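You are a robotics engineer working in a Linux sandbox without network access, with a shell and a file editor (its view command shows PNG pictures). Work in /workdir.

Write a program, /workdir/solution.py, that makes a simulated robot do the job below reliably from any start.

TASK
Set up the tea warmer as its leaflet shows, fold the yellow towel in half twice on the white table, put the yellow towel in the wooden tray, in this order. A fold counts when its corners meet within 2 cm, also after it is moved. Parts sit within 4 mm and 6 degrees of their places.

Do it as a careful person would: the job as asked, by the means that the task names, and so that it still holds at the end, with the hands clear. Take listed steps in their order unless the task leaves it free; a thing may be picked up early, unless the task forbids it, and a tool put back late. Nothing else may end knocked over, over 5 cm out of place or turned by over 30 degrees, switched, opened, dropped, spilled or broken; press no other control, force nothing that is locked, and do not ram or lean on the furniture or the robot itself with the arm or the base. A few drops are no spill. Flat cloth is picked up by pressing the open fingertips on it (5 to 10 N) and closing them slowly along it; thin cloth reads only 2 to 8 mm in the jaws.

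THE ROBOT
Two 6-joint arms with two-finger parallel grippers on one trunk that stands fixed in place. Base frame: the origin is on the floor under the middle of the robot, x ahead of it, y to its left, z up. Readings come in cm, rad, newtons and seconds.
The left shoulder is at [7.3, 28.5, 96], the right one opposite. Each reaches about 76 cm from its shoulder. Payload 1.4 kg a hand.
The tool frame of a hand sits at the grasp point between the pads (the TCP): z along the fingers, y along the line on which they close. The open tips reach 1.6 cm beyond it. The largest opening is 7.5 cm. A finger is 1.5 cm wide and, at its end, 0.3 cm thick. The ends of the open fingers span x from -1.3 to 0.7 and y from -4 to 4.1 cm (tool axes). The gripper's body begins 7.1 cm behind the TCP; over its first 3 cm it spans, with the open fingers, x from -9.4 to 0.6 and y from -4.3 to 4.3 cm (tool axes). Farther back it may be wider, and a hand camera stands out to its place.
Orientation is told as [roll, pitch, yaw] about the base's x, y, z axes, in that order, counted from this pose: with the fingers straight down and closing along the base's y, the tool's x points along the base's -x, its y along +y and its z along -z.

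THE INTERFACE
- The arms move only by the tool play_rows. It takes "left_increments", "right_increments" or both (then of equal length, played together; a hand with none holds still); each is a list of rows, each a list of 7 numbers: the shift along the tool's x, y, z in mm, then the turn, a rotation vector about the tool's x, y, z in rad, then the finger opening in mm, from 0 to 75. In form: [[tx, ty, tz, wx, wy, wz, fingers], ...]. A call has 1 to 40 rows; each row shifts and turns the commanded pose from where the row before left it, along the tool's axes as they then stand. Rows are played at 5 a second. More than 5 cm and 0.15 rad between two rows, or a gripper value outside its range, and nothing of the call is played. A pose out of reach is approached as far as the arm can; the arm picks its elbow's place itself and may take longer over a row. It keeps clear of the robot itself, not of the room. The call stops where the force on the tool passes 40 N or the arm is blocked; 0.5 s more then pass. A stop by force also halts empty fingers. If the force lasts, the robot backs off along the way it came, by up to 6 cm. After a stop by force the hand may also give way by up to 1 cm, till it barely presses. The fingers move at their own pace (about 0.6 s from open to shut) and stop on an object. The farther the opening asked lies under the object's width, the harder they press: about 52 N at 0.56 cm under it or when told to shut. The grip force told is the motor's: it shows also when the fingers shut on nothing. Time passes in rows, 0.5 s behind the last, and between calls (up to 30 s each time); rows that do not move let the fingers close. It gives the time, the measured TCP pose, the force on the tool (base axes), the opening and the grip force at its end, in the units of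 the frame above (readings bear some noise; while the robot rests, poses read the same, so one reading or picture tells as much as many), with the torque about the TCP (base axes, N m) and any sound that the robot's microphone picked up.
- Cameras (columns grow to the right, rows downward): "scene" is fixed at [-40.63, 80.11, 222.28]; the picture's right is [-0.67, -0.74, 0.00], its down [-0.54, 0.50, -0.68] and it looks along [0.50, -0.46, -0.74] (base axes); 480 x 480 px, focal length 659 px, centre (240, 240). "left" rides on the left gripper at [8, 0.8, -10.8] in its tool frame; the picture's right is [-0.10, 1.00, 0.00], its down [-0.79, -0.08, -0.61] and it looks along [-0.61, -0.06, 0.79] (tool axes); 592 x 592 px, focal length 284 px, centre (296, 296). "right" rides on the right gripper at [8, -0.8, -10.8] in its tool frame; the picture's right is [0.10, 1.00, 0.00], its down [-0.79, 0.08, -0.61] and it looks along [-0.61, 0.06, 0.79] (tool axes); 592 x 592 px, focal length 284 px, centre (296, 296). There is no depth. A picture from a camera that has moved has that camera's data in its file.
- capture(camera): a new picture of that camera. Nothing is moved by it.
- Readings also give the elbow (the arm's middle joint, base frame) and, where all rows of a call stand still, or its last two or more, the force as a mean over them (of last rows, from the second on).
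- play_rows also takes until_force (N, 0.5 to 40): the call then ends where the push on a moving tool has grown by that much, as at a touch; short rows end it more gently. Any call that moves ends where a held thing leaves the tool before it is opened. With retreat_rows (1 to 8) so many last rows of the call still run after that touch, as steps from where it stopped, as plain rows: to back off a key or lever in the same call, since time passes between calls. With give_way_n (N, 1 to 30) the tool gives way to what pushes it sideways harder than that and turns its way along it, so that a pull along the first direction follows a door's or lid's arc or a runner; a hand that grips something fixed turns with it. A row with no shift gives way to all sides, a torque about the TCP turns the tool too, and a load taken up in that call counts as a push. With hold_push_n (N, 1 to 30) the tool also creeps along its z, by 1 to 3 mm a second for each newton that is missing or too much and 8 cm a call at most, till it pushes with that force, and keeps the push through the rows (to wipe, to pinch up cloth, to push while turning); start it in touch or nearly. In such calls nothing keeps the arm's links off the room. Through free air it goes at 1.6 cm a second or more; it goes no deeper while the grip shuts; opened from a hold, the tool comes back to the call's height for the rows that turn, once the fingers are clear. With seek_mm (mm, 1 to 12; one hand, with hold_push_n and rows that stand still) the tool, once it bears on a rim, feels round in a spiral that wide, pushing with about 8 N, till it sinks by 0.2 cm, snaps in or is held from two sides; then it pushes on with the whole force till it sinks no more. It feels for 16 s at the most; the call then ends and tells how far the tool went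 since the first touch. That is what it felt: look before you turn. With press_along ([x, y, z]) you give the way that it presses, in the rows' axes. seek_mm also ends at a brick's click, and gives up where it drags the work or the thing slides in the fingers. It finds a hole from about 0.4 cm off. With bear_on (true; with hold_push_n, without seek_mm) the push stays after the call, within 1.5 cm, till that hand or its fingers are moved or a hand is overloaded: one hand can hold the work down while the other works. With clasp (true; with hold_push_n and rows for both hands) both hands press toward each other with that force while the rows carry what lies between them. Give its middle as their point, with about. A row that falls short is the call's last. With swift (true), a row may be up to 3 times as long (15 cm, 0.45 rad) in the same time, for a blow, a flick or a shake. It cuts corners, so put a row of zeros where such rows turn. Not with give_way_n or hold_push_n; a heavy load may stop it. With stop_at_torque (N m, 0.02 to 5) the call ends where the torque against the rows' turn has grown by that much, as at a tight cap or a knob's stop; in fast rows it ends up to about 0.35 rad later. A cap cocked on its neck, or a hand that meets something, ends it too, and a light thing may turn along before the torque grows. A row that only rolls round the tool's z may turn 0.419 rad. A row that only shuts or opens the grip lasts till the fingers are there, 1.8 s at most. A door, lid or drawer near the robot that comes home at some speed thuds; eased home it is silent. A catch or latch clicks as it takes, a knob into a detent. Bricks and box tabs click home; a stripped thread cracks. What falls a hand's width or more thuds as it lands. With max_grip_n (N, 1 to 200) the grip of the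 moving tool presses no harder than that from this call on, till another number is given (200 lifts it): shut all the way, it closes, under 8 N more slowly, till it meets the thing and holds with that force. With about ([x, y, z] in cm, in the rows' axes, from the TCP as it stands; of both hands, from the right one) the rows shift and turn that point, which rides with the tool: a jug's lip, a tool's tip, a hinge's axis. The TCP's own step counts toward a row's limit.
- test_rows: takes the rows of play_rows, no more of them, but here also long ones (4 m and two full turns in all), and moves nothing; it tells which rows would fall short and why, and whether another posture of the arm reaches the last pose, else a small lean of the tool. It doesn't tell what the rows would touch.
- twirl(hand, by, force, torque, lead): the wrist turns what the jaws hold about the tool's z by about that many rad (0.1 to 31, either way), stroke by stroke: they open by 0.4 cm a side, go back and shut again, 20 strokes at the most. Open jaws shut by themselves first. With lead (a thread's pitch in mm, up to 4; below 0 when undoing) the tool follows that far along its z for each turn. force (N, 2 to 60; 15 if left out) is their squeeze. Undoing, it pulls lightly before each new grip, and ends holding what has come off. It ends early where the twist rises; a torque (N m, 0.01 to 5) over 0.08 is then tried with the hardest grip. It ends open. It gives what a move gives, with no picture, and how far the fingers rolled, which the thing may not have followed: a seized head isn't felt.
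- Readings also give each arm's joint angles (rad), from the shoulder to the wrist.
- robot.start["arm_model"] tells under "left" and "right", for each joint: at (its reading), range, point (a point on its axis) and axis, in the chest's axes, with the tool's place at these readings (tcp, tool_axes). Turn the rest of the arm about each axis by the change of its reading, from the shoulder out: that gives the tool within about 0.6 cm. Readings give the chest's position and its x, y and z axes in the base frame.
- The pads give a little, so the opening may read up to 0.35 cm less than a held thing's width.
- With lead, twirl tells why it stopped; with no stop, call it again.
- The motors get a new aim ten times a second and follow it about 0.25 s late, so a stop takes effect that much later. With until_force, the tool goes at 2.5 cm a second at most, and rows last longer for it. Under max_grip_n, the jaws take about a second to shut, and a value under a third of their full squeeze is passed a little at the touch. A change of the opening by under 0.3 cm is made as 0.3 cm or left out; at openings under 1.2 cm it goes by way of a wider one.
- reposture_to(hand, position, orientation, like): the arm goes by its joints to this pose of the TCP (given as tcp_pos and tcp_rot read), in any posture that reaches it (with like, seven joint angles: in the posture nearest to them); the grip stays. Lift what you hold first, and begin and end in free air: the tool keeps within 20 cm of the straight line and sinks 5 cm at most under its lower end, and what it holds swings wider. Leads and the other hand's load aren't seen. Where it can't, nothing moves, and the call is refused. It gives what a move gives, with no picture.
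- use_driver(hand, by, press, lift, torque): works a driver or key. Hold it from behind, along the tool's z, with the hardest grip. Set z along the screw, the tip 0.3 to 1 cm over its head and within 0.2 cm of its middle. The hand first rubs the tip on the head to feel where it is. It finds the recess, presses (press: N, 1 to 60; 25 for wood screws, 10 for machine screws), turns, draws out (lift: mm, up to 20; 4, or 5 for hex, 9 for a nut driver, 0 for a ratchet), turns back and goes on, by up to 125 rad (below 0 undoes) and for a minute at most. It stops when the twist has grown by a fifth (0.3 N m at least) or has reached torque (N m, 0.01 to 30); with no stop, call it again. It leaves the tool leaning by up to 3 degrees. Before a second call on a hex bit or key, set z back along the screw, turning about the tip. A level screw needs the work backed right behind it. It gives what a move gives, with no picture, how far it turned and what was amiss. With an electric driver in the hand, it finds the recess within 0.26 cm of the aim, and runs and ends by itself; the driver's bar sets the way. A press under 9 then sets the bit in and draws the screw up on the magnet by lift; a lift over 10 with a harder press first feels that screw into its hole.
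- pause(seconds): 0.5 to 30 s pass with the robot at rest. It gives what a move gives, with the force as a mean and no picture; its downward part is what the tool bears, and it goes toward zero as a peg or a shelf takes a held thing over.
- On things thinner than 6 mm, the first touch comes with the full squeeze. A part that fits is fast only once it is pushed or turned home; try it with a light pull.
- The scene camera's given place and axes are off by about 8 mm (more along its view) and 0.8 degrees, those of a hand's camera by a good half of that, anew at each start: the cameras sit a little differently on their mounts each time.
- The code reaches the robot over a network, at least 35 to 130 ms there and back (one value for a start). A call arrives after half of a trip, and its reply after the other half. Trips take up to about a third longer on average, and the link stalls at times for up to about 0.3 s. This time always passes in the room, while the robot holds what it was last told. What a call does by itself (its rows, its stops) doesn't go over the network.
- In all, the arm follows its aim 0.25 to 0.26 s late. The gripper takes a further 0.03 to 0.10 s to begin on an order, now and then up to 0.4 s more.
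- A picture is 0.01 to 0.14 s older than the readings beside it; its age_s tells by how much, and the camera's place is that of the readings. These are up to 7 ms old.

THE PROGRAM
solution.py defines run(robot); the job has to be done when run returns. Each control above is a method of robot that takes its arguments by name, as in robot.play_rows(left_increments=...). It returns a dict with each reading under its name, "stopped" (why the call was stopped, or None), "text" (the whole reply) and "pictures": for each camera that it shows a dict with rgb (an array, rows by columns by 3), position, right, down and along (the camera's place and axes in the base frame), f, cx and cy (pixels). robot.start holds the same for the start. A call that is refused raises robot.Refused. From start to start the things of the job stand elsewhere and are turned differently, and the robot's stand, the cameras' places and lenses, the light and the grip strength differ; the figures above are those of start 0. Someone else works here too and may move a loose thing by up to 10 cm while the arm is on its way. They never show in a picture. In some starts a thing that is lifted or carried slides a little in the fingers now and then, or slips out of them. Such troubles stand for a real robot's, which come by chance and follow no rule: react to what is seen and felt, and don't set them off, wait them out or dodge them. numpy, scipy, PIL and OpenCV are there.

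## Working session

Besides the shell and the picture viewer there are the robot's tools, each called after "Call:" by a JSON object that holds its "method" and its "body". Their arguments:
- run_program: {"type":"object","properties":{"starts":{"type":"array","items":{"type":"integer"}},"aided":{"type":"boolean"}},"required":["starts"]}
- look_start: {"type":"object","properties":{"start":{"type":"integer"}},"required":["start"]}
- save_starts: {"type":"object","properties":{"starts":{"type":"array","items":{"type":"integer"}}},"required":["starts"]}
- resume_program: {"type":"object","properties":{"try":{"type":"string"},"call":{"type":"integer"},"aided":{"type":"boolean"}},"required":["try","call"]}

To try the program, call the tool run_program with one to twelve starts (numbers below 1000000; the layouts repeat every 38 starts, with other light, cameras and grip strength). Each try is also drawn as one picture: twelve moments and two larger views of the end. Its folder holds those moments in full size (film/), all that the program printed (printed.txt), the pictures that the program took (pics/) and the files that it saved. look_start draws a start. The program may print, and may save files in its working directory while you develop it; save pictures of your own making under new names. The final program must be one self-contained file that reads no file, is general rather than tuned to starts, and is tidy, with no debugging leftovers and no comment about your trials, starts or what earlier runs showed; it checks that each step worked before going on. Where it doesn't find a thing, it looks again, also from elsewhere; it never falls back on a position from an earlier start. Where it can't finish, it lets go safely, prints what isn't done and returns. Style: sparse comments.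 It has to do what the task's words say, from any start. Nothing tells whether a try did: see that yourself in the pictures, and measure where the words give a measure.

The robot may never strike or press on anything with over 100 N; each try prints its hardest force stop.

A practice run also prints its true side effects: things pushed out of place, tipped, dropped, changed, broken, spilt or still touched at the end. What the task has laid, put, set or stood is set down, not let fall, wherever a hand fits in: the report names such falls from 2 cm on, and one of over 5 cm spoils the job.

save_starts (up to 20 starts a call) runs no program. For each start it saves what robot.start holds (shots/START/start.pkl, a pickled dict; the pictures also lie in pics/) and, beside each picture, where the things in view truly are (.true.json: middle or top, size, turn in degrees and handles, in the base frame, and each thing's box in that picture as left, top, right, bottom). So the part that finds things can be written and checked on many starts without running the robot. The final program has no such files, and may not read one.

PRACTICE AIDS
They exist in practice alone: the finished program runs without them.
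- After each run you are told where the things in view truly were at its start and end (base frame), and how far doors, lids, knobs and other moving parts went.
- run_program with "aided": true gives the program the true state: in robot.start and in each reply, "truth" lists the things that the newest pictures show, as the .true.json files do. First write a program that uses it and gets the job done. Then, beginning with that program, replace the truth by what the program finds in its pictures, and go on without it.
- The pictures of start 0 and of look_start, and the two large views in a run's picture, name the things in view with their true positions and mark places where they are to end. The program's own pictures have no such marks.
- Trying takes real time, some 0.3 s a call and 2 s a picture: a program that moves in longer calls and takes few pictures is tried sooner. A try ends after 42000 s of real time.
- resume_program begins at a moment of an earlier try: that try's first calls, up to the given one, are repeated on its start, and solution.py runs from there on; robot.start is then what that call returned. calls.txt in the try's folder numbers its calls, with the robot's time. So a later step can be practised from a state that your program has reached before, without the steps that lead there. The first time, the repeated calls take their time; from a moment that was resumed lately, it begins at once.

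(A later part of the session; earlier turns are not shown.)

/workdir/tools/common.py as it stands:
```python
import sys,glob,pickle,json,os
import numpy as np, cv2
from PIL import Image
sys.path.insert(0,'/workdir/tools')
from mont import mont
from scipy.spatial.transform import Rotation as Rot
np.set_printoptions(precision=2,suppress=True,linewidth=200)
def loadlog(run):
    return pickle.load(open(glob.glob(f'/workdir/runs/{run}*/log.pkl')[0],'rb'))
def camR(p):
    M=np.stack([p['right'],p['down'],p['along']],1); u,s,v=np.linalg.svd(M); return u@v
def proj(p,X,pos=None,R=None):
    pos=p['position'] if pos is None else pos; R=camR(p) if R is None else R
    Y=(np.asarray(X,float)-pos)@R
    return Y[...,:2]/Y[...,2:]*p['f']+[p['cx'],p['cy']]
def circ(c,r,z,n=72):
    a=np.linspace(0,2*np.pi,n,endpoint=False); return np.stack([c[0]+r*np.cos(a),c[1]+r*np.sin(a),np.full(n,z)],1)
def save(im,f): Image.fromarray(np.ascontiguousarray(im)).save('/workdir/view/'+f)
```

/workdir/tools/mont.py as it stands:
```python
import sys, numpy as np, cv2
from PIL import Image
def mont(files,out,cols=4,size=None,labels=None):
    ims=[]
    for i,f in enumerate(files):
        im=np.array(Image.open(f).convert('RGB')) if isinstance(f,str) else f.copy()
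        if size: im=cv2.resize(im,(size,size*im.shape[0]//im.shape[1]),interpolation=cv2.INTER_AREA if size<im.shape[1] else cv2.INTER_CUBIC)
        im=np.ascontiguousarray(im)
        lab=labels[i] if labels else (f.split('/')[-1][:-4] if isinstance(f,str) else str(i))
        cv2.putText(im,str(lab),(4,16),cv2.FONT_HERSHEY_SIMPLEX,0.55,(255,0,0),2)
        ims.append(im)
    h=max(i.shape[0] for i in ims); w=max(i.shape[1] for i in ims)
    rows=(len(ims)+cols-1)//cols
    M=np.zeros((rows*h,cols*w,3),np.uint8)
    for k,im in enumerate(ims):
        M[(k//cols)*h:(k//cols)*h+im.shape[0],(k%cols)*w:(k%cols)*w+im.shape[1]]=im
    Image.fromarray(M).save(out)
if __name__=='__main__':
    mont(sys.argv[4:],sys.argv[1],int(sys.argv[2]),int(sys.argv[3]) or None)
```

```bash
cd /workdir; cat dev/fit0.py; cat dev/f2.py; cat dev/a4.py
```

```text
import sys; sys.path.insert(0,'/workdir/tools')
from common import *
from scipy import ndimage as ndi
CH={'green':[-1.6,1.6,0],'yellow':[.5,.5,-1],'dark':[-.33,-.34,-.33],'light':[.33,.34,.33],'olive':[-.3,0,-.7],'brown':[.6,0,-1.]}
# profile vertices (r,z) counter-clockwise: bottom, outside going up, top.  marks: vertex -> (channel, side, mode)
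G={
'warmer':dict(ch='green',prof=[(0,0),(6.1,0),(6.2,.2),(6.2,4.8),(6.0,5.0),(0,5.0)],rings=[(5.55,5.0,'dark'),],rings2=[(2.1,1.0,'dark'),(2.35,1.0,'light')]),
'pot':dict(ch='green',prof=[(0,0),(3.6,0),(4.6,1),(5.25,2),(5.55,3),(5.6,4),(5.45,5),(5.1,6),(4.4,7),(3.5,8),(0,8)],prof2=[(0,8),(3.2,8),(3.2,8.7),(0,8.8)],rings=[(2.8,8.8,'dark')]),
'lid':dict(ch='green',prof=[(0,.9),(3.3,.9),(3.3,1.1),(2,1.8),(0,2.1)],prof2=[(0,2.7),(.65,2.7),(1.1,3.1),(1.05,3.5),(.5,3.8),(0,3.8)],rings=[]),
'light':dict(ch=None,prof=[(0,0),(1.9,0),(1.9,1.6),(0,1.6)],rings=[(1.83,1.55,'yellow')]),
'ginger':dict(ch='yellow',prof=[(0,0),(.9,0),(1.1,.5),(1.1,1.1),(.85,1.6),(0,1.6)],rings=[]),
'ball':dict(ch='olive',prof=[(1.58*np.sin(a),2-1.58*np.cos(a)) for a in np.linspace(0,np.pi,13)],rings=[]),
'infuser':dict(ch=None,prof=[(0,0),(2.6,0),(2.6,5.8),(0,5.8)],prof2=[(0,5.8),(3.2,5.8),(3.2,6),(0,6)],rings=[(2.5,6,'dark'),(3.2,6,'light')]),
'grate':dict(ch='dark',par=np.array([6.6,.4,1.2,2.2,1.5])),
}
for g in G.values():
    for k in('prof','prof2'):
        if k in g: g[k]=np.array(g[k],float)
    for k in('rings','rings2'):
        if k in g: g[k]=[list(r) for r in g[k]]
def ring(r,z,n):
    a=(np.arange(n)+.5)*2*np.pi/n; u=np.stack([np.cos(a),np.sin(a),0*a],1)
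    return u*r+[0,0,z],u
def contour(prof,eye,step):
    """P,T,N, vertex weights"""
    out=[]; d=np.diff(prof,axis=0); nrm=np.stack([d[:,1],-d[:,0]],1); nrm/=np.linalg.norm(nrm,axis=1)[:,None]
    rho=np.hypot(*eye[:2]); phi=np.arctan2(eye[1],eye[0]); Z=np.array([0,0,1.])
    for i in range(1,len(prof)-1):
        r,z=prof[i]; P,u=ring(r,z,max(12,int(2*np.pi*r/step)))
        f=[nrm[j,0]*(u@eye-r)+nrm[j,1]*(eye[2]-z) for j in(i-1,i)]
        k=f[0]*f[1]<0
        w=abs(f[1])/(abs(f[0])+abs(f[1])+1e-9); n=w[:,None]*nrm[i-1]+(1-w[:,None])*nrm[i]
        for p,uu,nn in zip(P[k],u[k],n[k]): out.append((p,np.cross(Z,uu),uu*nn[0]+Z*nn[1],uu,i,0.))
    for j,(nr,nz) in enumerate(nrm):
        if abs(nr)<1e-3: continue
        c=(prof[j,0]-nz*(eye[2]-prof[j,1])/nr)/rho
        if abs(c)>=1: continue
        m=max(1,int(np.linalg.norm(d[j])/step*.7))
        for s in(1,-1):
            a=phi+s*np.arccos(c); uu=np.array([np.cos(a),np.sin(a),0])
            for t in(np.arange(m)+.5)/m:
                r,z=prof[j]+t*d[j]; out.append((uu*r+Z*z,uu*d[j,0]+Z*d[j,1],uu*nr+Z*nz,uu,j,t))
    return out
def edges(name,eye,step):
    g=G[name]; E=[]; Z=np.array([0,0,1.])
    if name=='grate':
        L,w,h,ro,ri=g['par']
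        def add(p,t,n,dp):
            top=(n@(eye-p))<0
            dp=dict(dp)
            if top: dp[('grate','par',2)]=Z
            E.append((p+Z*h*top,t,n,'dark',1,dp))
        for k in range(4):
            u=np.array([np.cos(k*np.pi/2),np.sin(k*np.pi/2),0]); v=np.cross(Z,u)
            for s in np.arange(ro+.3,L-.1,step):
                for q in(1,-1): add(u*s+q*w*v,u,q*v,{('grate','par',1):q*v})
            for q in(-.15,.15): add(u*L+q*v,v,u,{('grate','par',0):u})
        for r,s,i in((ro,1,3),(ri,-1,4)):
            P,U=ring(r,0,int(2*np.pi*r/step))
            for p,u in zip(P,U):
                if s<0 or abs(p[:2]).min()>w+.2: add(p,np.cross(Z,u),s*u,{('grate','par',i):u})
        return E
    if g['ch']:
        for key in('prof','prof2'):
            if key in g:
                for p,t,n,u,j,a in contour(g[key],eye,step):
                    if name=='warmer' and p[2]>4 and abs(p[:2]).min()<.9: continue
                    E.append((p,t,n,g['ch'],1,{(name,key,j,0):u*(1-a),(name,key,j,1):Z*(1-a),(name,key,j+1,0):u*a,(name,key,j+1,1):Z*a}))
    for key in('rings','rings2'):
        for i,(r,z,ch) in enumerate(g.get(key,[])):
            P,U=ring(r,z,int(2*np.pi*r/step))
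            for p,u in zip(P,U):
                if name=='warmer' and key=='rings' and abs(p[:2]).min()<.9: continue
                if name=='warmer' and key=='rings2':
                    q=p+(eye-p)*(5-z)/(eye[2]-z)
                    if np.hypot(*q[:2])>5.2: continue
                    if (u@(eye-p)>0)!=(ch=='light'): continue
                E.append((p,np.cross(Z,u),u,ch,0,{(name,key,i,0):u,(name,key,i,1):Z}))
    return E
def pieces(name):
    g=G[name]
    if name=='grate':
        L,w,h,ro,ri=g['par']; box=np.array([[x,y,z] for x in(-L,L) for y in(-w,w) for z in(0,h)])
        out=[box,box[:,[1,0,2]]]
        a=np.linspace(0,2*np.pi,17)
        for a0,a1 in zip(a,a[1:]): out.append(np.array([[r*np.cos(t),r*np.sin(t),z] for r in(ri,ro) for t in(a0,a1) for z in(0,h)]))
        out=[np.array([[s*x,y,z] for x in(ri,L) for y in(-w,w) for z in(0,h)])[:,o] for s in(1,-1) for o in([0,1,2],[1,0,2])]+out[2:]
        return out
    out=[np.vstack([ring(r,z,32)[0] for r,z in g[k]]) for k in('prof','prof2') if k in g]
    if name=='pot':
        ball=Rot.random(40,random_state=0).apply([1,0,0])
        for path,r in(([(4.5,6.5),(8,6.9),(9.2,5.8),(9.2,3.5),(8,2.3),(5,2)],.8),([(-4.5,3),(-7.5,5),(-9.3,9)],1.2)):
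            for a,b in zip(path,path[1:]): out.append(np.vstack([ball*r+[a[0],0,a[1]],ball*r+[b[0],0,b[1]]]))
    return out
class View:
    def __init__(s,p,last=None,cam='right'):
        s.p=p; s.rgb=p['rgb']; s.pos=np.array(p['position'],float); s.R=camR(p); s.pos0=s.pos.copy(); s.R0=s.R.copy(); s.f=p['f']; s.c=np.array([p['cx'],p['cy']]); s.last=last
        im=cv2.GaussianBlur(s.rgb.astype(np.float32),(0,0),.7); top=im[:250].reshape(-1,3); k=(np.ptp(top,axis=1)<.22*top.max(1))&(top.mean(1)>np.percentile(top.mean(1),40))
        s.im=im/np.median(top[k],0)
        m=np.zeros(im.shape[:2],np.uint8)
        cv2.fillPoly(m,[np.array([[232,250],[215,258],[95,360],[70,420],[70,592],[530,592],[530,400],[385,258],[365,265],[365,400],[225,400],[240,270]])],1)
        s.mask=m
    def proj(s,X):
        Y=(X-s.pos)@s.R; return Y[...,:2]/np.maximum(Y[...,2:],1)*s.f+s.c
def measure(v,B,rng):
    masks={}
    for n,(R,t) in B.items():
        m=np.zeros(v.mask.shape,np.uint8)
        for pc in pieces(n):
            X=pc@R.T+t
            if (((X-v.pos)@v.R)[:,2]>2).all(): cv2.fillConvexPoly(m,cv2.convexHull(np.round(v.proj(X)*8).astype(np.int32)),1,shift=3)
        masks[n]=m
    dist={n:np.linalg.norm(t-v.pos) for n,(R,t) in B.items()}; out=[]
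    for n,(R,t) in B.items():
        if not masks[n].any(): continue
        E=edges(n,R.T@(v.pos-t),max(.2,dist[n]*5/v.f))
        if not E: continue
        P=np.array([e[0] for e in E]);T=np.array([e[1] for e in E])@R.T;N=np.array([e[2] for e in E])@R.T; X=P@R.T+t
        u=v.proj(X); d=v.proj(X+.01*T/np.linalg.norm(T,axis=1)[:,None])-u; nr=np.stack([d[:,1],-d[:,0]],1); nr/=np.linalg.norm(nr,axis=1)[:,None]+1e-12
        nr*=np.sign(((v.proj(X+.01*N)-u)*nr).sum(1))[:,None]
        ok=(u>3).all(1)&(u<588).all(1); ui=np.clip(np.round(u),0,591).astype(int); uo=np.clip(np.round(u+3*nr),0,591).astype(int)
        ok&=v.mask[ui[:,1],ui[:,0]]==0
        sil=np.array([e[4] for e in E])>0
        ok&=~(sil&(masks[n][uo[:,1],uo[:,0]]>0))
        for o in B:
            if o!=n and (dist[o]<dist[n] or G[o]['ch']==G[n]['ch']): ok&=(masks[o][ui[:,1],ui[:,0]]==0)&(masks[o][uo[:,1],uo[:,0]]==0)
        s=np.arange(-rng-2,rng+2.1,.5); S=(u[:,None]+s[None,:,None]*nr[:,None]-.5).astype(np.float32)
        val=cv2.remap(v.im,S[...,0],S[...,1],cv2.INTER_LINEAR,borderMode=cv2.BORDER_REPLICATE)
        f=(val*np.array([CH[e[3]] for e in E])[:,None]).sum(2); g=(f[:,:-4]-f[:,4:]); ss=s[2:-2]
        j=np.clip((g*np.exp(-.5*(ss/rng)**2)).argmax(1),1,len(ss)-2); I=np.arange(len(j))
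        for _ in range(2): j=np.clip(j+(g[I,j+1]>g[I,j])*1-(g[I,j-1]>g[I,j]),1,len(ss)-2)
        a,b,c=g[I,j-1],g[I,j],g[I,j+1]; off=ss[j]+.5*np.clip(.5*(a-c)/np.minimum(a-2*b+c,-1e-6),-1,1)
        ok&=(b>.03)
        for i in np.where(ok)[0]: out.append((n,P[i],u[i]+off[i]*nr[i],nr[i],min(1,b[i]/.12),E[i][5]))
    return out
def solve(V,B,rng,free=(),geo=(),it=3,prior=(3,.2),bsig=.04,B0=None,tilt=()):
    M=[measure(v,B,rng) for v in V]; names=list(free); gi={k:i for i,k in enumerate(geo)}
    nb=6*len(V); ng=nb+6*len(names); n=ng+len(geo); dg=np.zeros(len(geo))
    for _ in range(it):
        H=np.zeros((n,n)); r=np.zeros(n); stats=[]
        for k,(v,m) in enumerate(zip(V,M)):
            J=np.zeros((len(m),n)); e=np.zeros(len(m)); w=np.zeros(len(m))
            for i,(nm,P,u,nr,wt,dp) in enumerate(m):
                R,t=B[nm]; P=P+sum((d*dg[gi[q]] for q,d in dp.items() if q in gi),np.zeros(3)); X=R@P+t; Y=(X-v.pos)@v.R
                e[i]=nr@(u-(Y[:2]/Y[2]*v.f+v.c)); a=v.R@(np.array([nr[0],nr[1],-nr@Y[:2]/Y[2]])*v.f/Y[2])
                J[i,6*k:6*k+3]=-a; J[i,6*k+3:6*k+6]=-np.cross(X-v.pos,a)
                if nm in names: o=nb+6*names.index(nm); J[i,o:o+3]=a; J[i,o+3:o+6]=np.cross(X-t,a)
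                for q,d in dp.items():
                    if q in gi: J[i,ng+gi[q]]+=a@R@d
                w[i]=wt/(1+(e[i]/max(.5,rng/5))**2)**2
            H+=J.T@(J*w[:,None]); r+=J.T@(w*e); stats.append((len(m),np.median(abs(e)) if len(m) else 0))
            pw=np.repeat(1/np.array(prior)**2,3); H[6*k:6*k+6,6*k:6*k+6]+=np.diag(pw)
            r[6*k:6*k+6]+=pw*np.r_[v.pos0-v.pos,Rot.from_matrix(v.R0@v.R.T).as_rotvec()]
        for k,nm in enumerate(names):
            o=nb+6*k; sg=bsig if nm!='pot' else 1; pw=1/np.array([sg,sg,1e-3,1e-4 if nm not in tilt else .1,1e-4 if nm not in tilt else .1,.01])**2
            H[o:o+6,o:o+6]+=np.diag(pw); r[o:o+6]+=pw*np.r_[B0[nm][1]-B[nm][1],Rot.from_matrix(B0[nm][0]@B[nm][0].T).as_rotvec()]
        H[ng:,ng:]+=np.eye(len(geo))/.05**2; r[ng:]-=dg/.05**2
        x=np.linalg.solve(H,r)
        for k,v in enumerate(V): v.pos=v.pos+x[6*k:6*k+3]; v.R=Rot.from_rotvec(x[6*k+3:6*k+6]).as_matrix()@v.R
        for k,nm in enumerate(names): o=nb+6*k; B[nm]=(Rot.from_rotvec(x[o+3:o+6]).as_matrix()@B[nm][0],B[nm][1]+x[o:o+3])
        dg+=x[ng:]
    for q,d in zip(geo,dg):
        if q[1]=='par': G[q[0]]['par'][q[2]]+=d
        else: G[q[0]][q[1]][q[2]][q[3]]+=d
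    return M,stats
def draw(v,B,m,s=1):
    im=cv2.resize(v.rgb,None,fx=s,fy=s,interpolation=cv2.INTER_CUBIC)
    for nm,P,u,nr,wt,dp in m:
        R,t=B[nm]; q=v.proj(R@P+t); e=abs(nr@(u-q)); cv2.circle(im,(int(q[0]*s),int(q[1]*s)),1,(255,0,0) if e>1 else (0,0,255),-1)
    return im
NAMES={'green tea warmer':'warmer','tealight':'light','cross grate':'grate','green teapot':'pot','ginger piece':'ginger','steel infuser':'infuser','blooming tea ball':'ball','green teapot lid':'lid'}
def bodies(truth):
    return {NAMES[t['name']]:(Rot.from_euler('z',t['yaw'],degrees=True).as_matrix(),np.array([*t['centre'][:2],74.])) for t in truth if t['name'] in NAMES}
R0=np.diag([-1.,1,-1])
def err(v,h='right'):
    l=v.last; Rt=Rot.from_euler('xyz',l[h+'_tcp_rot']).as_matrix()@R0; p=np.array(l[h+'_tcp_pos']); D=v.R@v.R0.T
    return v.pos+D@(p-v.pos0)-p,np.degrees(Rot.from_matrix(D).as_rotvec()),Rt
import sys; sys.path.insert(0,'/workdir/tools')
from common import *
nom=pickle.load(open('nom.pkl','rb'))
S=np.array([[.55,2.3,-5.2],[.55,.7,-1.2],[.55,.17,1.55],[.4,0,1.6],[-.4,0,1.6],[-4.6,0,-3.5]])
def pts(S,w):
    P=[];W=[];T=[]
    for s in(1,-1):
        for j,n in enumerate((12,12,2,4,22)):
            for a in(np.arange(n)+.5)/n*.9+.05:
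                p=S[j]*(1-a)+S[j+1]*a; P.append([p[0],s*(p[1]+w/2),p[2]]); T.append((S[j+1]-S[j])*[1,s,1]*s); W.append((j,a,s))
    return np.array(P),np.array(T),W
pics=[]
for s in range(38):
    d=pickle.load(open(f'../shots/{s}/start.pkl','rb'))
    for h in('left','right'): pics.append(((s,h),d['pictures'][h]['rgb'],7.5))
for c,r,l in loadlog('006')[:5]: pics.append(((17,'right'),r['pictures'][c]['rgb'],l['right_width'])); print(l['right_width'])
cams={k:[nom[k[1]][0].copy(),nom[k[1]][1].copy()] for k,_,_ in pics}; keys=list(cams)
ims=[np.log(cv2.GaussianBlur(im.astype(np.float32).max(2),(0,0),.7)+40) for _,im,_ in pics]
lin=[cv2.GaussianBlur(im.astype(np.float32).mean(2),(0,0),.7) for _,im,_ in pics]
def pr(X,c): Y=(X-c[0])@c[1]; return Y[:,:2]/Y[:,2:]*284+296,Y
for it,rng in enumerate([18,18,14,10,6,4,3,3,3,2,2,2,2,2,2]):
    n=6*len(keys)+18; H=np.zeros((n,n)); r=np.zeros(n); es=[]
    for (k,_,w),im,li in zip(pics,ims,lin):
        c=cams[k]; P,T,W=pts(S,w); u,Y=pr(P,c); d=pr(P+.01*T,c)[0]-u; nr=np.stack([d[:,1],-d[:,0]],1); nr/=np.linalg.norm(nr,axis=1)[:,None]; nr*=np.sign(nr[0,0])
        s=np.arange(-rng-2,rng+2.1,.5); Q=(u[:,None]+s[None,:,None]*nr[:,None]-.5).astype(np.float32); f=cv2.remap(im if rng>4 else li/100,Q[...,0],Q[...,1],cv2.INTER_LINEAR); g=f[:,4:]-f[:,:-4]; ss=s[2:-2]
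        j=np.clip(g.argmax(1),1,len(ss)-2); I=np.arange(len(j)); a,b,cc=g[I,j-1],g[I,j],g[I,j+1]; e=ss[j]+.5*np.clip(.5*(a-cc)/np.minimum(a-2*b+cc,-1e-6),-1,1)
        wt=(b>.12)/(1+(e/max(.5,rng/2.5))**2)**2/.3**2; es.append(np.median(abs(e)))
        A=(np.c_[nr,-(nr*Y[:,:2]).sum(1)/Y[:,2]]*284/Y[:,2:])@c[1].T; J=np.zeros((len(P),n)); o=6*keys.index(k)
        J[:,o:o+3]=-A; J[:,o+3:o+6]=-np.cross(P-c[0],A)
        if it>3:
            for i,(j,a,s) in enumerate(W): J[i,n-18+3*j:n-15+3*j]=A[i]*[1,s,1]*(1-a); J[i,n-15+3*j:n-12+3*j or None]=A[i]*[1,s,1]*a
        H+=J.T@(J*wt[:,None]); r+=J.T@(wt*e)
    for i,k in enumerate(keys):
        pw=np.repeat([1/.27**2,1/.005**2],3); H[6*i:6*i+6,6*i:6*i+6]+=np.diag(pw); r[6*i:6*i+6]+=pw*np.r_[nom[k[1]][0]-cams[k][0],Rot.from_matrix(nom[k[1]][1]@cams[k][1].T).as_rotvec()]
    pw=np.full((6,3),1/.2**2); pw[0,2]=pw[5,2]=1e6; pw[3:5,1]=1e6; H[n-18:,n-18:]+=np.diag(pw.ravel())
    x=np.linalg.solve(H,r)
    for i,k in enumerate(keys): cams[k][0]+=x[6*i:6*i+3]; cams[k][1]=Rot.from_rotvec(x[6*i+3:6*i+6]).as_matrix()@cams[k][1]
    S+=x[-18:].reshape(6,3)
print(np.round(es,2)); print(S.round(2).tolist())
for h in('left','right'):
    D=np.array([np.r_[cams[k][0]-nom[h][0],np.degrees(Rot.from_matrix(cams[k][1]@nom[h][1].T).as_rotvec())] for k in keys if k[1]==h]); print(h,D.mean(0),D.std(0),abs(D).max(0))
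for s in(2,8,12,34,17): print(s,cams[(s,'right')][0]-nom['right'][0],np.degrees(Rot.from_matrix(cams[(s,'right')][1]@nom['right'][1].T).as_rotvec()))
from fit0 import *
from scipy.optimize import least_squares
out=pickle.load(open('a3.pkl','rb'))
V17,_,_=pickle.load(open('a2.pkl','rb')); out[17]=V17
def fk(m,q):
    R=np.eye(3); t=np.zeros(3); A=[];P=[]
    for j in (0,1,3,4,5,6):
        a=np.array(m['axis'][j]); a/=np.linalg.norm(a); p=np.array(m['point'][j])
        A.append(R@a); P.append(R@p+t+[0,0,96])
        Q=Rot.from_rotvec(a*(q[j]-m['at'][j])).as_matrix(); t=t+R@(p-Q@p); R=R@Q
    return R@m['tcp']+t+[0,0,96],R@np.array(m['tool_axes']).T,np.array(A),np.array(P)
for s,V in out.items():
    m=pickle.load(open(f'../shots/{s}/start.pkl','rb'))['arm_model']['right']
    rows=[];fe=[]
    for v in V:
        q=v.last['right_joint angles']; p,R,A,P=fk(m,q); e=err(v); fe.append(np.r_[p-v.last['right_tcp_pos'],np.degrees(Rot.from_matrix(R@e[2].T).as_rotvec())])
        Jq=np.vstack([np.cross(A,p-P).T,A.T*57.3])/57.3
        # gravity torque: lumped masses at elbow, wrist, hand
        hand=P[5]+R[:,2]*4
        tau=np.array([sum(ms*A[j]@np.cross(x-P[j],[0,0,-9.8])/100 for ms,x,k in((1.0,P[2],2),(.8,P[3],3),(.4,P[4],4),(.75,hand,6)) if k>j) for j in range(6)])
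        Jm=np.zeros((6,6)); Jm[:3,:3]=R; Jm[3:,3:]=R
        Jc=np.zeros((6,3)); Jc[3:]=R; Jc[:3]=np.cross(R.T,p-v.pos0).T/57.3
        rows.append((np.r_[e[0],e[1]],Jq,Jq*tau,Jm,Jq*np.tanh(tau/.05),tau,Jq*np.sin(np.delete(q,2)),Jq*np.cos(np.delete(q,2))))
    print('start',s,'fk err',np.abs(fe).max(0))
    W=np.array([1/.05]*3+[1/.12]*3)
    y=np.concatenate([r[0]*W for r in rows])
    for name,idx,sig in(('mount',[3],[3]),('mount+q',[3,1],[3,3]),('mount+q+sag',[3,1,2],[3,3,1]),('mount+q+play',[3,1,4],[3,3,1]),('all',[3,1,2,4],[3,3,1,1]),('harm',[3,1,2,6,7],[3,3,1,1,1])):
        J=np.vstack([np.hstack([r[i] for i in idx])*W[:,None] for r in rows]); x=np.linalg.solve(J.T@J+np.diag(np.repeat(1/np.array(sig)**2,6)),J.T@y)
        res=(y-J@x).reshape(-1,6)/W; print('  ',name,res.std(0),x if name in('mount+q+sag',) else '')
```

View /workdir/start0/pics/000_scene.png

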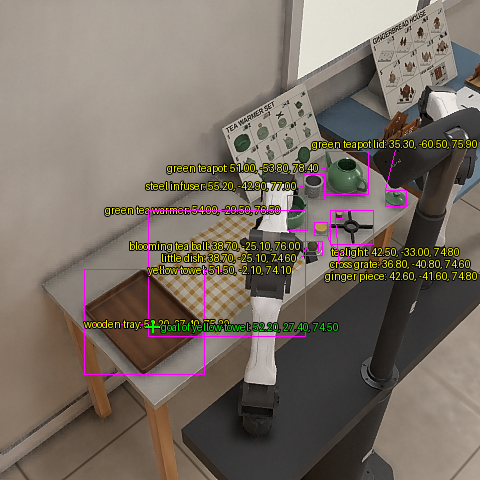

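```bash
cd /workdir; ls runs/007_start12/pics runs/005_start17/pics view | head -100; cat solution.py | tail -40; python -c "
import pickle,numpy as np
d=pickle.load(open('shots/0/start.pkl','rb'))
print(d.keys())
import pprint
pprint.pprint(d['arm_model'],width=200)
print(d['text'])
"; cat shots/0/pics/000_scene.true.json | head -c 3500
```

```text
runs/005_start17/pics:
000_left.json
000_left.png
000_right.json
000_right.png
000_scene.json
000_scene.png
003_right.json
003_right.png
005_right.json
005_right.png
008_right.json
008_right.png
010_right.json
010_right.png
012_right.json
012_right.png
016_right.json
016_right.png
018_right.json
018_right.png
021_right.json
021_right.png
023_right.json
023_right.png
027_right.json
027_right.png
029_right.json
029_right.png
033_right.json
033_right.png
035_right.json
035_right.png
037_right.json
037_right.png

runs/007_start12/pics:
000_left.json
000_left.png
000_right.json
000_right.png
000_scene.json
000_scene.png
001_right.json
001_right.png
003_right.json
003_right.png
005_right.json
005_right.png
008_right.json
008_right.png
010_right.json
010_right.png
012_right.json
012_right.png
015_right.json
015_right.png
017_right.json
017_right.png
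020_right.json
020_right.png
022_right.json
022_right.png
024_right.json
024_right.png
027_right.json
027_right.png
029_right.json
029_right.png
031_right.json
031_right.png
034_right.json
034_right.png
036_right.json
036_right.png
040_left.json
040_left.png
042_left.json
042_left.png
044_left.json
044_left.png

view:
a.png
b.png
scenes0.png
scenes1.png
scenes2.png
scenes3.png
def R2rpy(R): return Rot.from_matrix(R@R0).as_euler('xyz')
def down(yaw=0,pitch=0,roll=0): return rpy2R(np.radians([roll,pitch,yaw]))
class Bot:
    def __init__(s,robot):
        s.r=robot; s.last=robot.start; s.cmd={}; s.w={}; s.log=[]
        for h in('left','right'):
            s.cmd[h]=s.pose(h); s.w[h]=75.
    def pose(s,h): return np.array(s.last[h+'_tcp_pos'],float),rpy2R(s.last[h+'_tcp_rot'])
    def rows(s,h,p,R,w=None,v=3.,wv=.12,nmin=1):
        p0,Ra=s.cmd[h]; p=np.array(p,float)
        rv=Rot.from_matrix(Ra.T@R).as_rotvec()
        n=int(max(nmin,np.ceil(np.linalg.norm(p-p0)/v),np.ceil(np.linalg.norm(rv)/wv)))
        if w is not None: s.w[h]=w
        out=[];Rc=Ra
        for i in range(n):
            out.append([float(x) for x in [*(Rc.T@(p-p0)/n*10),*(rv/n),s.w[h]]])
            Rc=Rc@Rot.from_rotvec(rv/n).as_matrix()
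        s.cmd[h]=(p,R); return out
    def move(s,h,p,R=None,w=None,v=3.,wv=.12,nmin=1,**k):
        if R is None:R=s.cmd[h][1]
        rows=s.rows(h,p,R,w,v,wv,nmin)
        for i in range(0,len(rows),40):
            t=time.time()
            s.last=s.r.play_rows(**{h+'_increments':rows[i:i+40]},**k)
            pm,Rm=s.pose(h)
            print(h,'cmd',np.round(p,2),'err',np.round(pm-p,2),'rot',np.round(np.degrees(Rot.from_matrix(Rm@R.T).as_rotvec()),1),'F',s.last[h+'_force'],'w',s.last[h+'_width'],'q',s.last[h+'_joint angles'],s.last['stopped'],list(s.last.get('pictures',{})),'t',s.last['clock'],round(time.time()-t,1))
        return s.last
    def cap(s,c):
        r=s.r.capture(camera=c); s.log.append((c,r,dict(s.last))); return r
    def save(s): pickle.dump(s.log,open('log.pkl','wb'))
def run(robot):
    b=Bot(robot); T={t['name']:t for t in robot.start['truth']}
    w=np.array([*T['green tea warmer']['centre'][:2],74])
    b.cap('right')
    for d,y,p in [((-12,-15,22),0,-15),((-2,-15,26),0,-20),((-14,-28,12),-20,-10),((-14,-14,8),0,0),((-14,-2,8),30,-10),((-12,-8,8),-45,-20),((-6,-6,14),45,-30),((0,0,12),0,-20),((0,0,20),0,-25),((0,0,16),-45,-20),((0,-2,14),-80,-20),((0,-12,14),0,-30),((0,-22,16),-20,-25),((-2,-22,16),70,-20),((-10,-15,18),0,-20)]:
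        b.move('right',w+d,down(y,p)); b.cap('right')
    b.move('right',[25,-50,98],down(0,-10))
    for d,y,p in [((-12,10,22),-30,-10),((-10,2,16),-45,-20),((-5,2,16),-60,-30)]:
        b.move('left',w+d,down(y,p)); b.cap('left')
    b.save()
dict_keys(['stopped', 'text', 'clock', 'left_tcp_pos', 'left_tcp_rot', 'left_force', 'left_wrist_torque', 'left_width', 'left_finger_force', 'left_joint angles', 'left_elbow', 'right_tcp_pos', 'right_tcp_rot', 'right_force', 'right_wrist_torque', 'right_width', 'right_finger_force', 'right_joint angles', 'right_elbow', 'chest position', 'chest axes', 'pictures', 'arm_model'])
{'left': {'at': [0.86341, 0.48573, 0.0, 1.26309, 1.38789, 1.57219, 0.86184],
          'axis': [[0.0, 0.0, -1.0], [0.7601, 0.6498, 0.0], [0.0, 0.0, 0.0], [0.7601, 0.6498, 0.0], [0.7601, 0.6498, 0.0], [0.6498, -0.7601, 0.0048], [-0.0042, 0.0028, 1.0]],
          'point': [[6.0, 30.0, -4.09], [7.3, 28.48, 0.0], [7.3, 28.48, 0.0], [15.31, 19.11, 23.35], [31.67, -0.03, 24.91], [34.26, -3.05, 17.53], [31.71, -0.06, 13.98]],
          'range': [[-2.58309, 3.01942], [-1.53589, 2.05949], [0.0, 0.0], [0.03491, 3.05433], [-1.53589, 1.53589], [0.03491, 3.10669], [-2.05949, 2.05949]],
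          'slides': [False, False, False, False, False, False, False],
          'tcp': [27.36, -0.09, 0.86],
          'tool_axes': [[-1.0, 0.0016, -0.0042], [0.0016, 1.0, -0.0027], [0.0042, -0.0028, -1.0]]},
 'right': {'at': [-0.87109, 0.05009, 0.0, 1.738, 1.34547, 1.57673, -0.87354],
           'axis': [[0.0, 0.0, 1.0], [0.7651, 0.644, 0.0], [0.0, 0.0, 0.0], [0.7651, 0.644, 0.0], [0.7651, 0.644, 0.0], [-0.6439, 0.765, -0.0082], [0.0007, -0.01, -1.0]],
           'point': [[6.0, -30.0, -4.09], [7.29, -31.53, 0.0], [7.29, -31.53, 0.0], [8.14, -32.54, 26.37], [24.38, -51.83, 26.95], [26.96, -54.9, 19.58], [24.42, -51.91, 16.02]],
           'range': [[-2.58309, 3.01942], [-1.53589, 2.05949], [0.0, 0.0], [0.03491, 3.05433], [-1.53589, 1.53589], [0.03491, 3.10669], [-2.05949, 2.05949]],
           'slides': [False, False, False, False, False, False, False],
           'tcp': [20.03, -52.06, 2.91],
           'tool_axes': [[-1.0, -0.0023, -0.0007], [-0.0023, 0.9999, -0.01], [0.0007, -0.01, -1.0]]}}
clock: 0.0
left_tcp_pos: [27.37, -0.08, 96.85]
left_tcp_rot: [-0.004, -0.003, -0.002]
left_force: [-0.2, -0.1, 0.2]
left_wrist_torque: [0.01, -0.03, 0.0]
left_width: 7.51
left_finger_force: 0.1
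left_joint angles: [0.864, 0.485, 0.0, 1.264, 1.388, 1.573, 0.862]
left_elbow: [15.3, 19.09, 119.29]
right_tcp_pos: [20.03, -52.07, 98.92]
right_tcp_rot: [-0.011, 0.0, 0.002]
right_force: [-0.1, 0.7, 0.6]
right_wrist_torque: [-0.01, 0.01, 0.05]
right_width: 7.51
right_finger_force: 0.1
right_joint angles: [-0.871, 0.051, 0.0, 1.738, 1.346, 1.576, -0.873]
right_elbow: [8.1, -32.5, 122.4]
chest position: [0.01, 0.0, 96.0]
chest axes: [[1.0, 0.0, 0.0], [0.0, 1.0, 0.0], [0.0, 0.0, 1.0]]
{"time_s": 0.0, "things": [{"name": "green tea warmer", "centre": [54.0, -29.5, 76.5], "size": [12.4, 12.4, 5.0], "yaw": -45.0, "tilt": 0, "foot_top_z": [74.0, 79.0], "box": [287, 195, 307, 230]}, {"name": "tealight", "centre": [42.5, -33.0, 74.8], "size": [3.8, 3.8, 1.6], "yaw": -90.0, "tilt": 0, "foot_top_z": [74.0, 75.6], "box": [314, 222, 327, 235]}, {"name": "cross grate", "centre": [36.8, -40.8, 74.6], "size": [13.2, 13.2, 1.2], "yaw": -44.0, "tilt": 0, "foot_top_z": [74.0, 75.2], "box": [330, 210, 373, 244]}, {"name": "green teapot", "centre": [51.0, -53.8, 78.4], "size": [19.2, 11.2, 8.8], "yaw": 178.0, "tilt": 0, "foot_top_z": [74.0, 82.8], "box": [325, 151, 368, 194]}, {"name": "ginger piece", "centre": [42.6, -41.6, 74.8], "size": [2.2, 2.2, 1.6], "yaw": -91.0, "tilt": 0, "foot_top_z": [74.0, 75.6], "box": [335, 211, 343, 218]}, {"name": "steel infuser", "centre": [55.2, -42.9, 77.0], "size": [6.4, 6.4, 6.0], "yaw": -95.0, "tilt": 0, "foot_top_z": [74.0, 80.0], "box": [303, 174, 324, 199]}, {"name": "blooming tea ball", "centre": [38.7, -25.1, 76.0], "size": [3.2, 3.2, 3.2], "yaw": -98.0, "tilt": 0, "foot_top_z": [74.4, 77.6], "box": [307, 241, 318, 251]}, {"name": "green teapot lid", "centre": [35.3, -60.5, 75.9], "size": [6.6, 6.6, 3.8], "yaw": 89.0, "tilt": 0, "foot_top_z": [74.0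, 77.8], "box": [385, 190, 406, 206]}, {"name": "yellow towel", "centre": [51.5, -2.1, 74.1], "corners": [[65.5, 16.4, 74.1], [35.4, 16.2, 74.2], [36.6, -20.0, 74.3], [66.7, -19.9, 74.1]], "top_z": 74.3, "own_corners": [[35.4, 16.2, 74.2], [36.6, -20.0, 74.3], [66.7, -19.9, 74.1], [65.5, 16.4, 74.1]], "lies_open": 1.0, "box": [148, 210, 305, 336]}, {"name": "white table", "top": [56.5, -13.0, 74.0], "size": [106.0, 50.0], "yaw": -90.0}, {"name": "towel tray", "top": [52.2, 27.4, 74.5], "size": [25.8, 19.8], "yaw": 0.0}, {"name": "little dish", "centre": [38.7, -25.1, 74.6], "size": [6.0, 5.7, 1.1], "yaw": -98.0, "tilt": 0, "foot_top_z": [74.0, 75.1], "box": [303, 241, 322, 255]}, {"name": "wooden tray", "centre": [52.2, 27.4, 75.2], "size": [27.0, 21.0, 2.5], "yaw": 0.0, "tilt": 0, "foot_top_z": [74.0, 76.5], "box": [84, 269, 204, 374]}, {"name": "gingerbread roof", "centre": [31.5, -85.5, 75.2], "size": [6.9, 12.6, 2.5], "yaw": 0.0, "tilt": 0, "foot_top_z": [74.0, 76.5]}, {"name": "lower tree half", "centre": [45.5, -81.1, 78.7], "size": [5.6, 0.7, 8.4], "yaw": -90.0, "tilt": 0, "foot_top_z": [74.5, 82.9]}]}
```

```bash
cd /workdir; python - <<'E'
import sys; sys.path.insert(0,'tools')
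from common import *
L=pickle.load(open('runs/007_start12/log.pkl','rb'))
mont([r['pictures'][c]['rgb'] for c,r,l in L][:6],'view/m.png',3,592)
for c,r,l in L: print(c,l['right_tcp_pos'],np.degrees(l['right_tcp_rot']))
E
```

```text
right [32.45, -28.51, 99.07] [0.29 0.11 0.  ]
right [31.94, -39.54, 95.96] [ -0.11 -14.84   0.  ]
right [41.9, -39.69, 99.93] [ -0.06 -19.88  -0.11]
right [29.94, -52.51, 86.25] [  0.   -10.49 -20.11]
right [30.05, -38.48, 82.21] [ 0.   -0.4   0.17]
right [30.04, -26.62, 82.03] [ 0.   -9.68 29.68]
right [32.03, -32.42, 81.97] [  0.   -19.77 -44.52]
right [37.95, -30.49, 88.04] [  0.   -30.08  45.03]
right [43.99, -24.49, 86.05] [  0.11 -20.51   0.11]
right [44.04, -24.4, 93.8] [ -0.11 -24.81   0.  ]
right [44.03, -24.29, 90.03] [  0.34 -19.94 -44.69]
right [43.99, -26.3, 87.97] [  0.11 -20.11 -79.87]
right [43.95, -36.42, 87.92] [  0.17 -29.91  -0.4 ]
right [44.05, -46.47, 90.1] [  0.   -25.38 -19.88]
right [42.03, -46.5, 90.13] [ -0.52 -20.05  69.9 ]
right [34.07, -39.63, 91.95] [  0.   -19.88   0.  ]
left [25.21, -49.81, 97.87] [ -0.11 -10.2   -0.17]
left [25.22, -49.81, 97.87] [ -0.11 -10.2   -0.17]
left [25.22, -49.81, 97.87] [ -0.11 -10.2   -0.17]
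```

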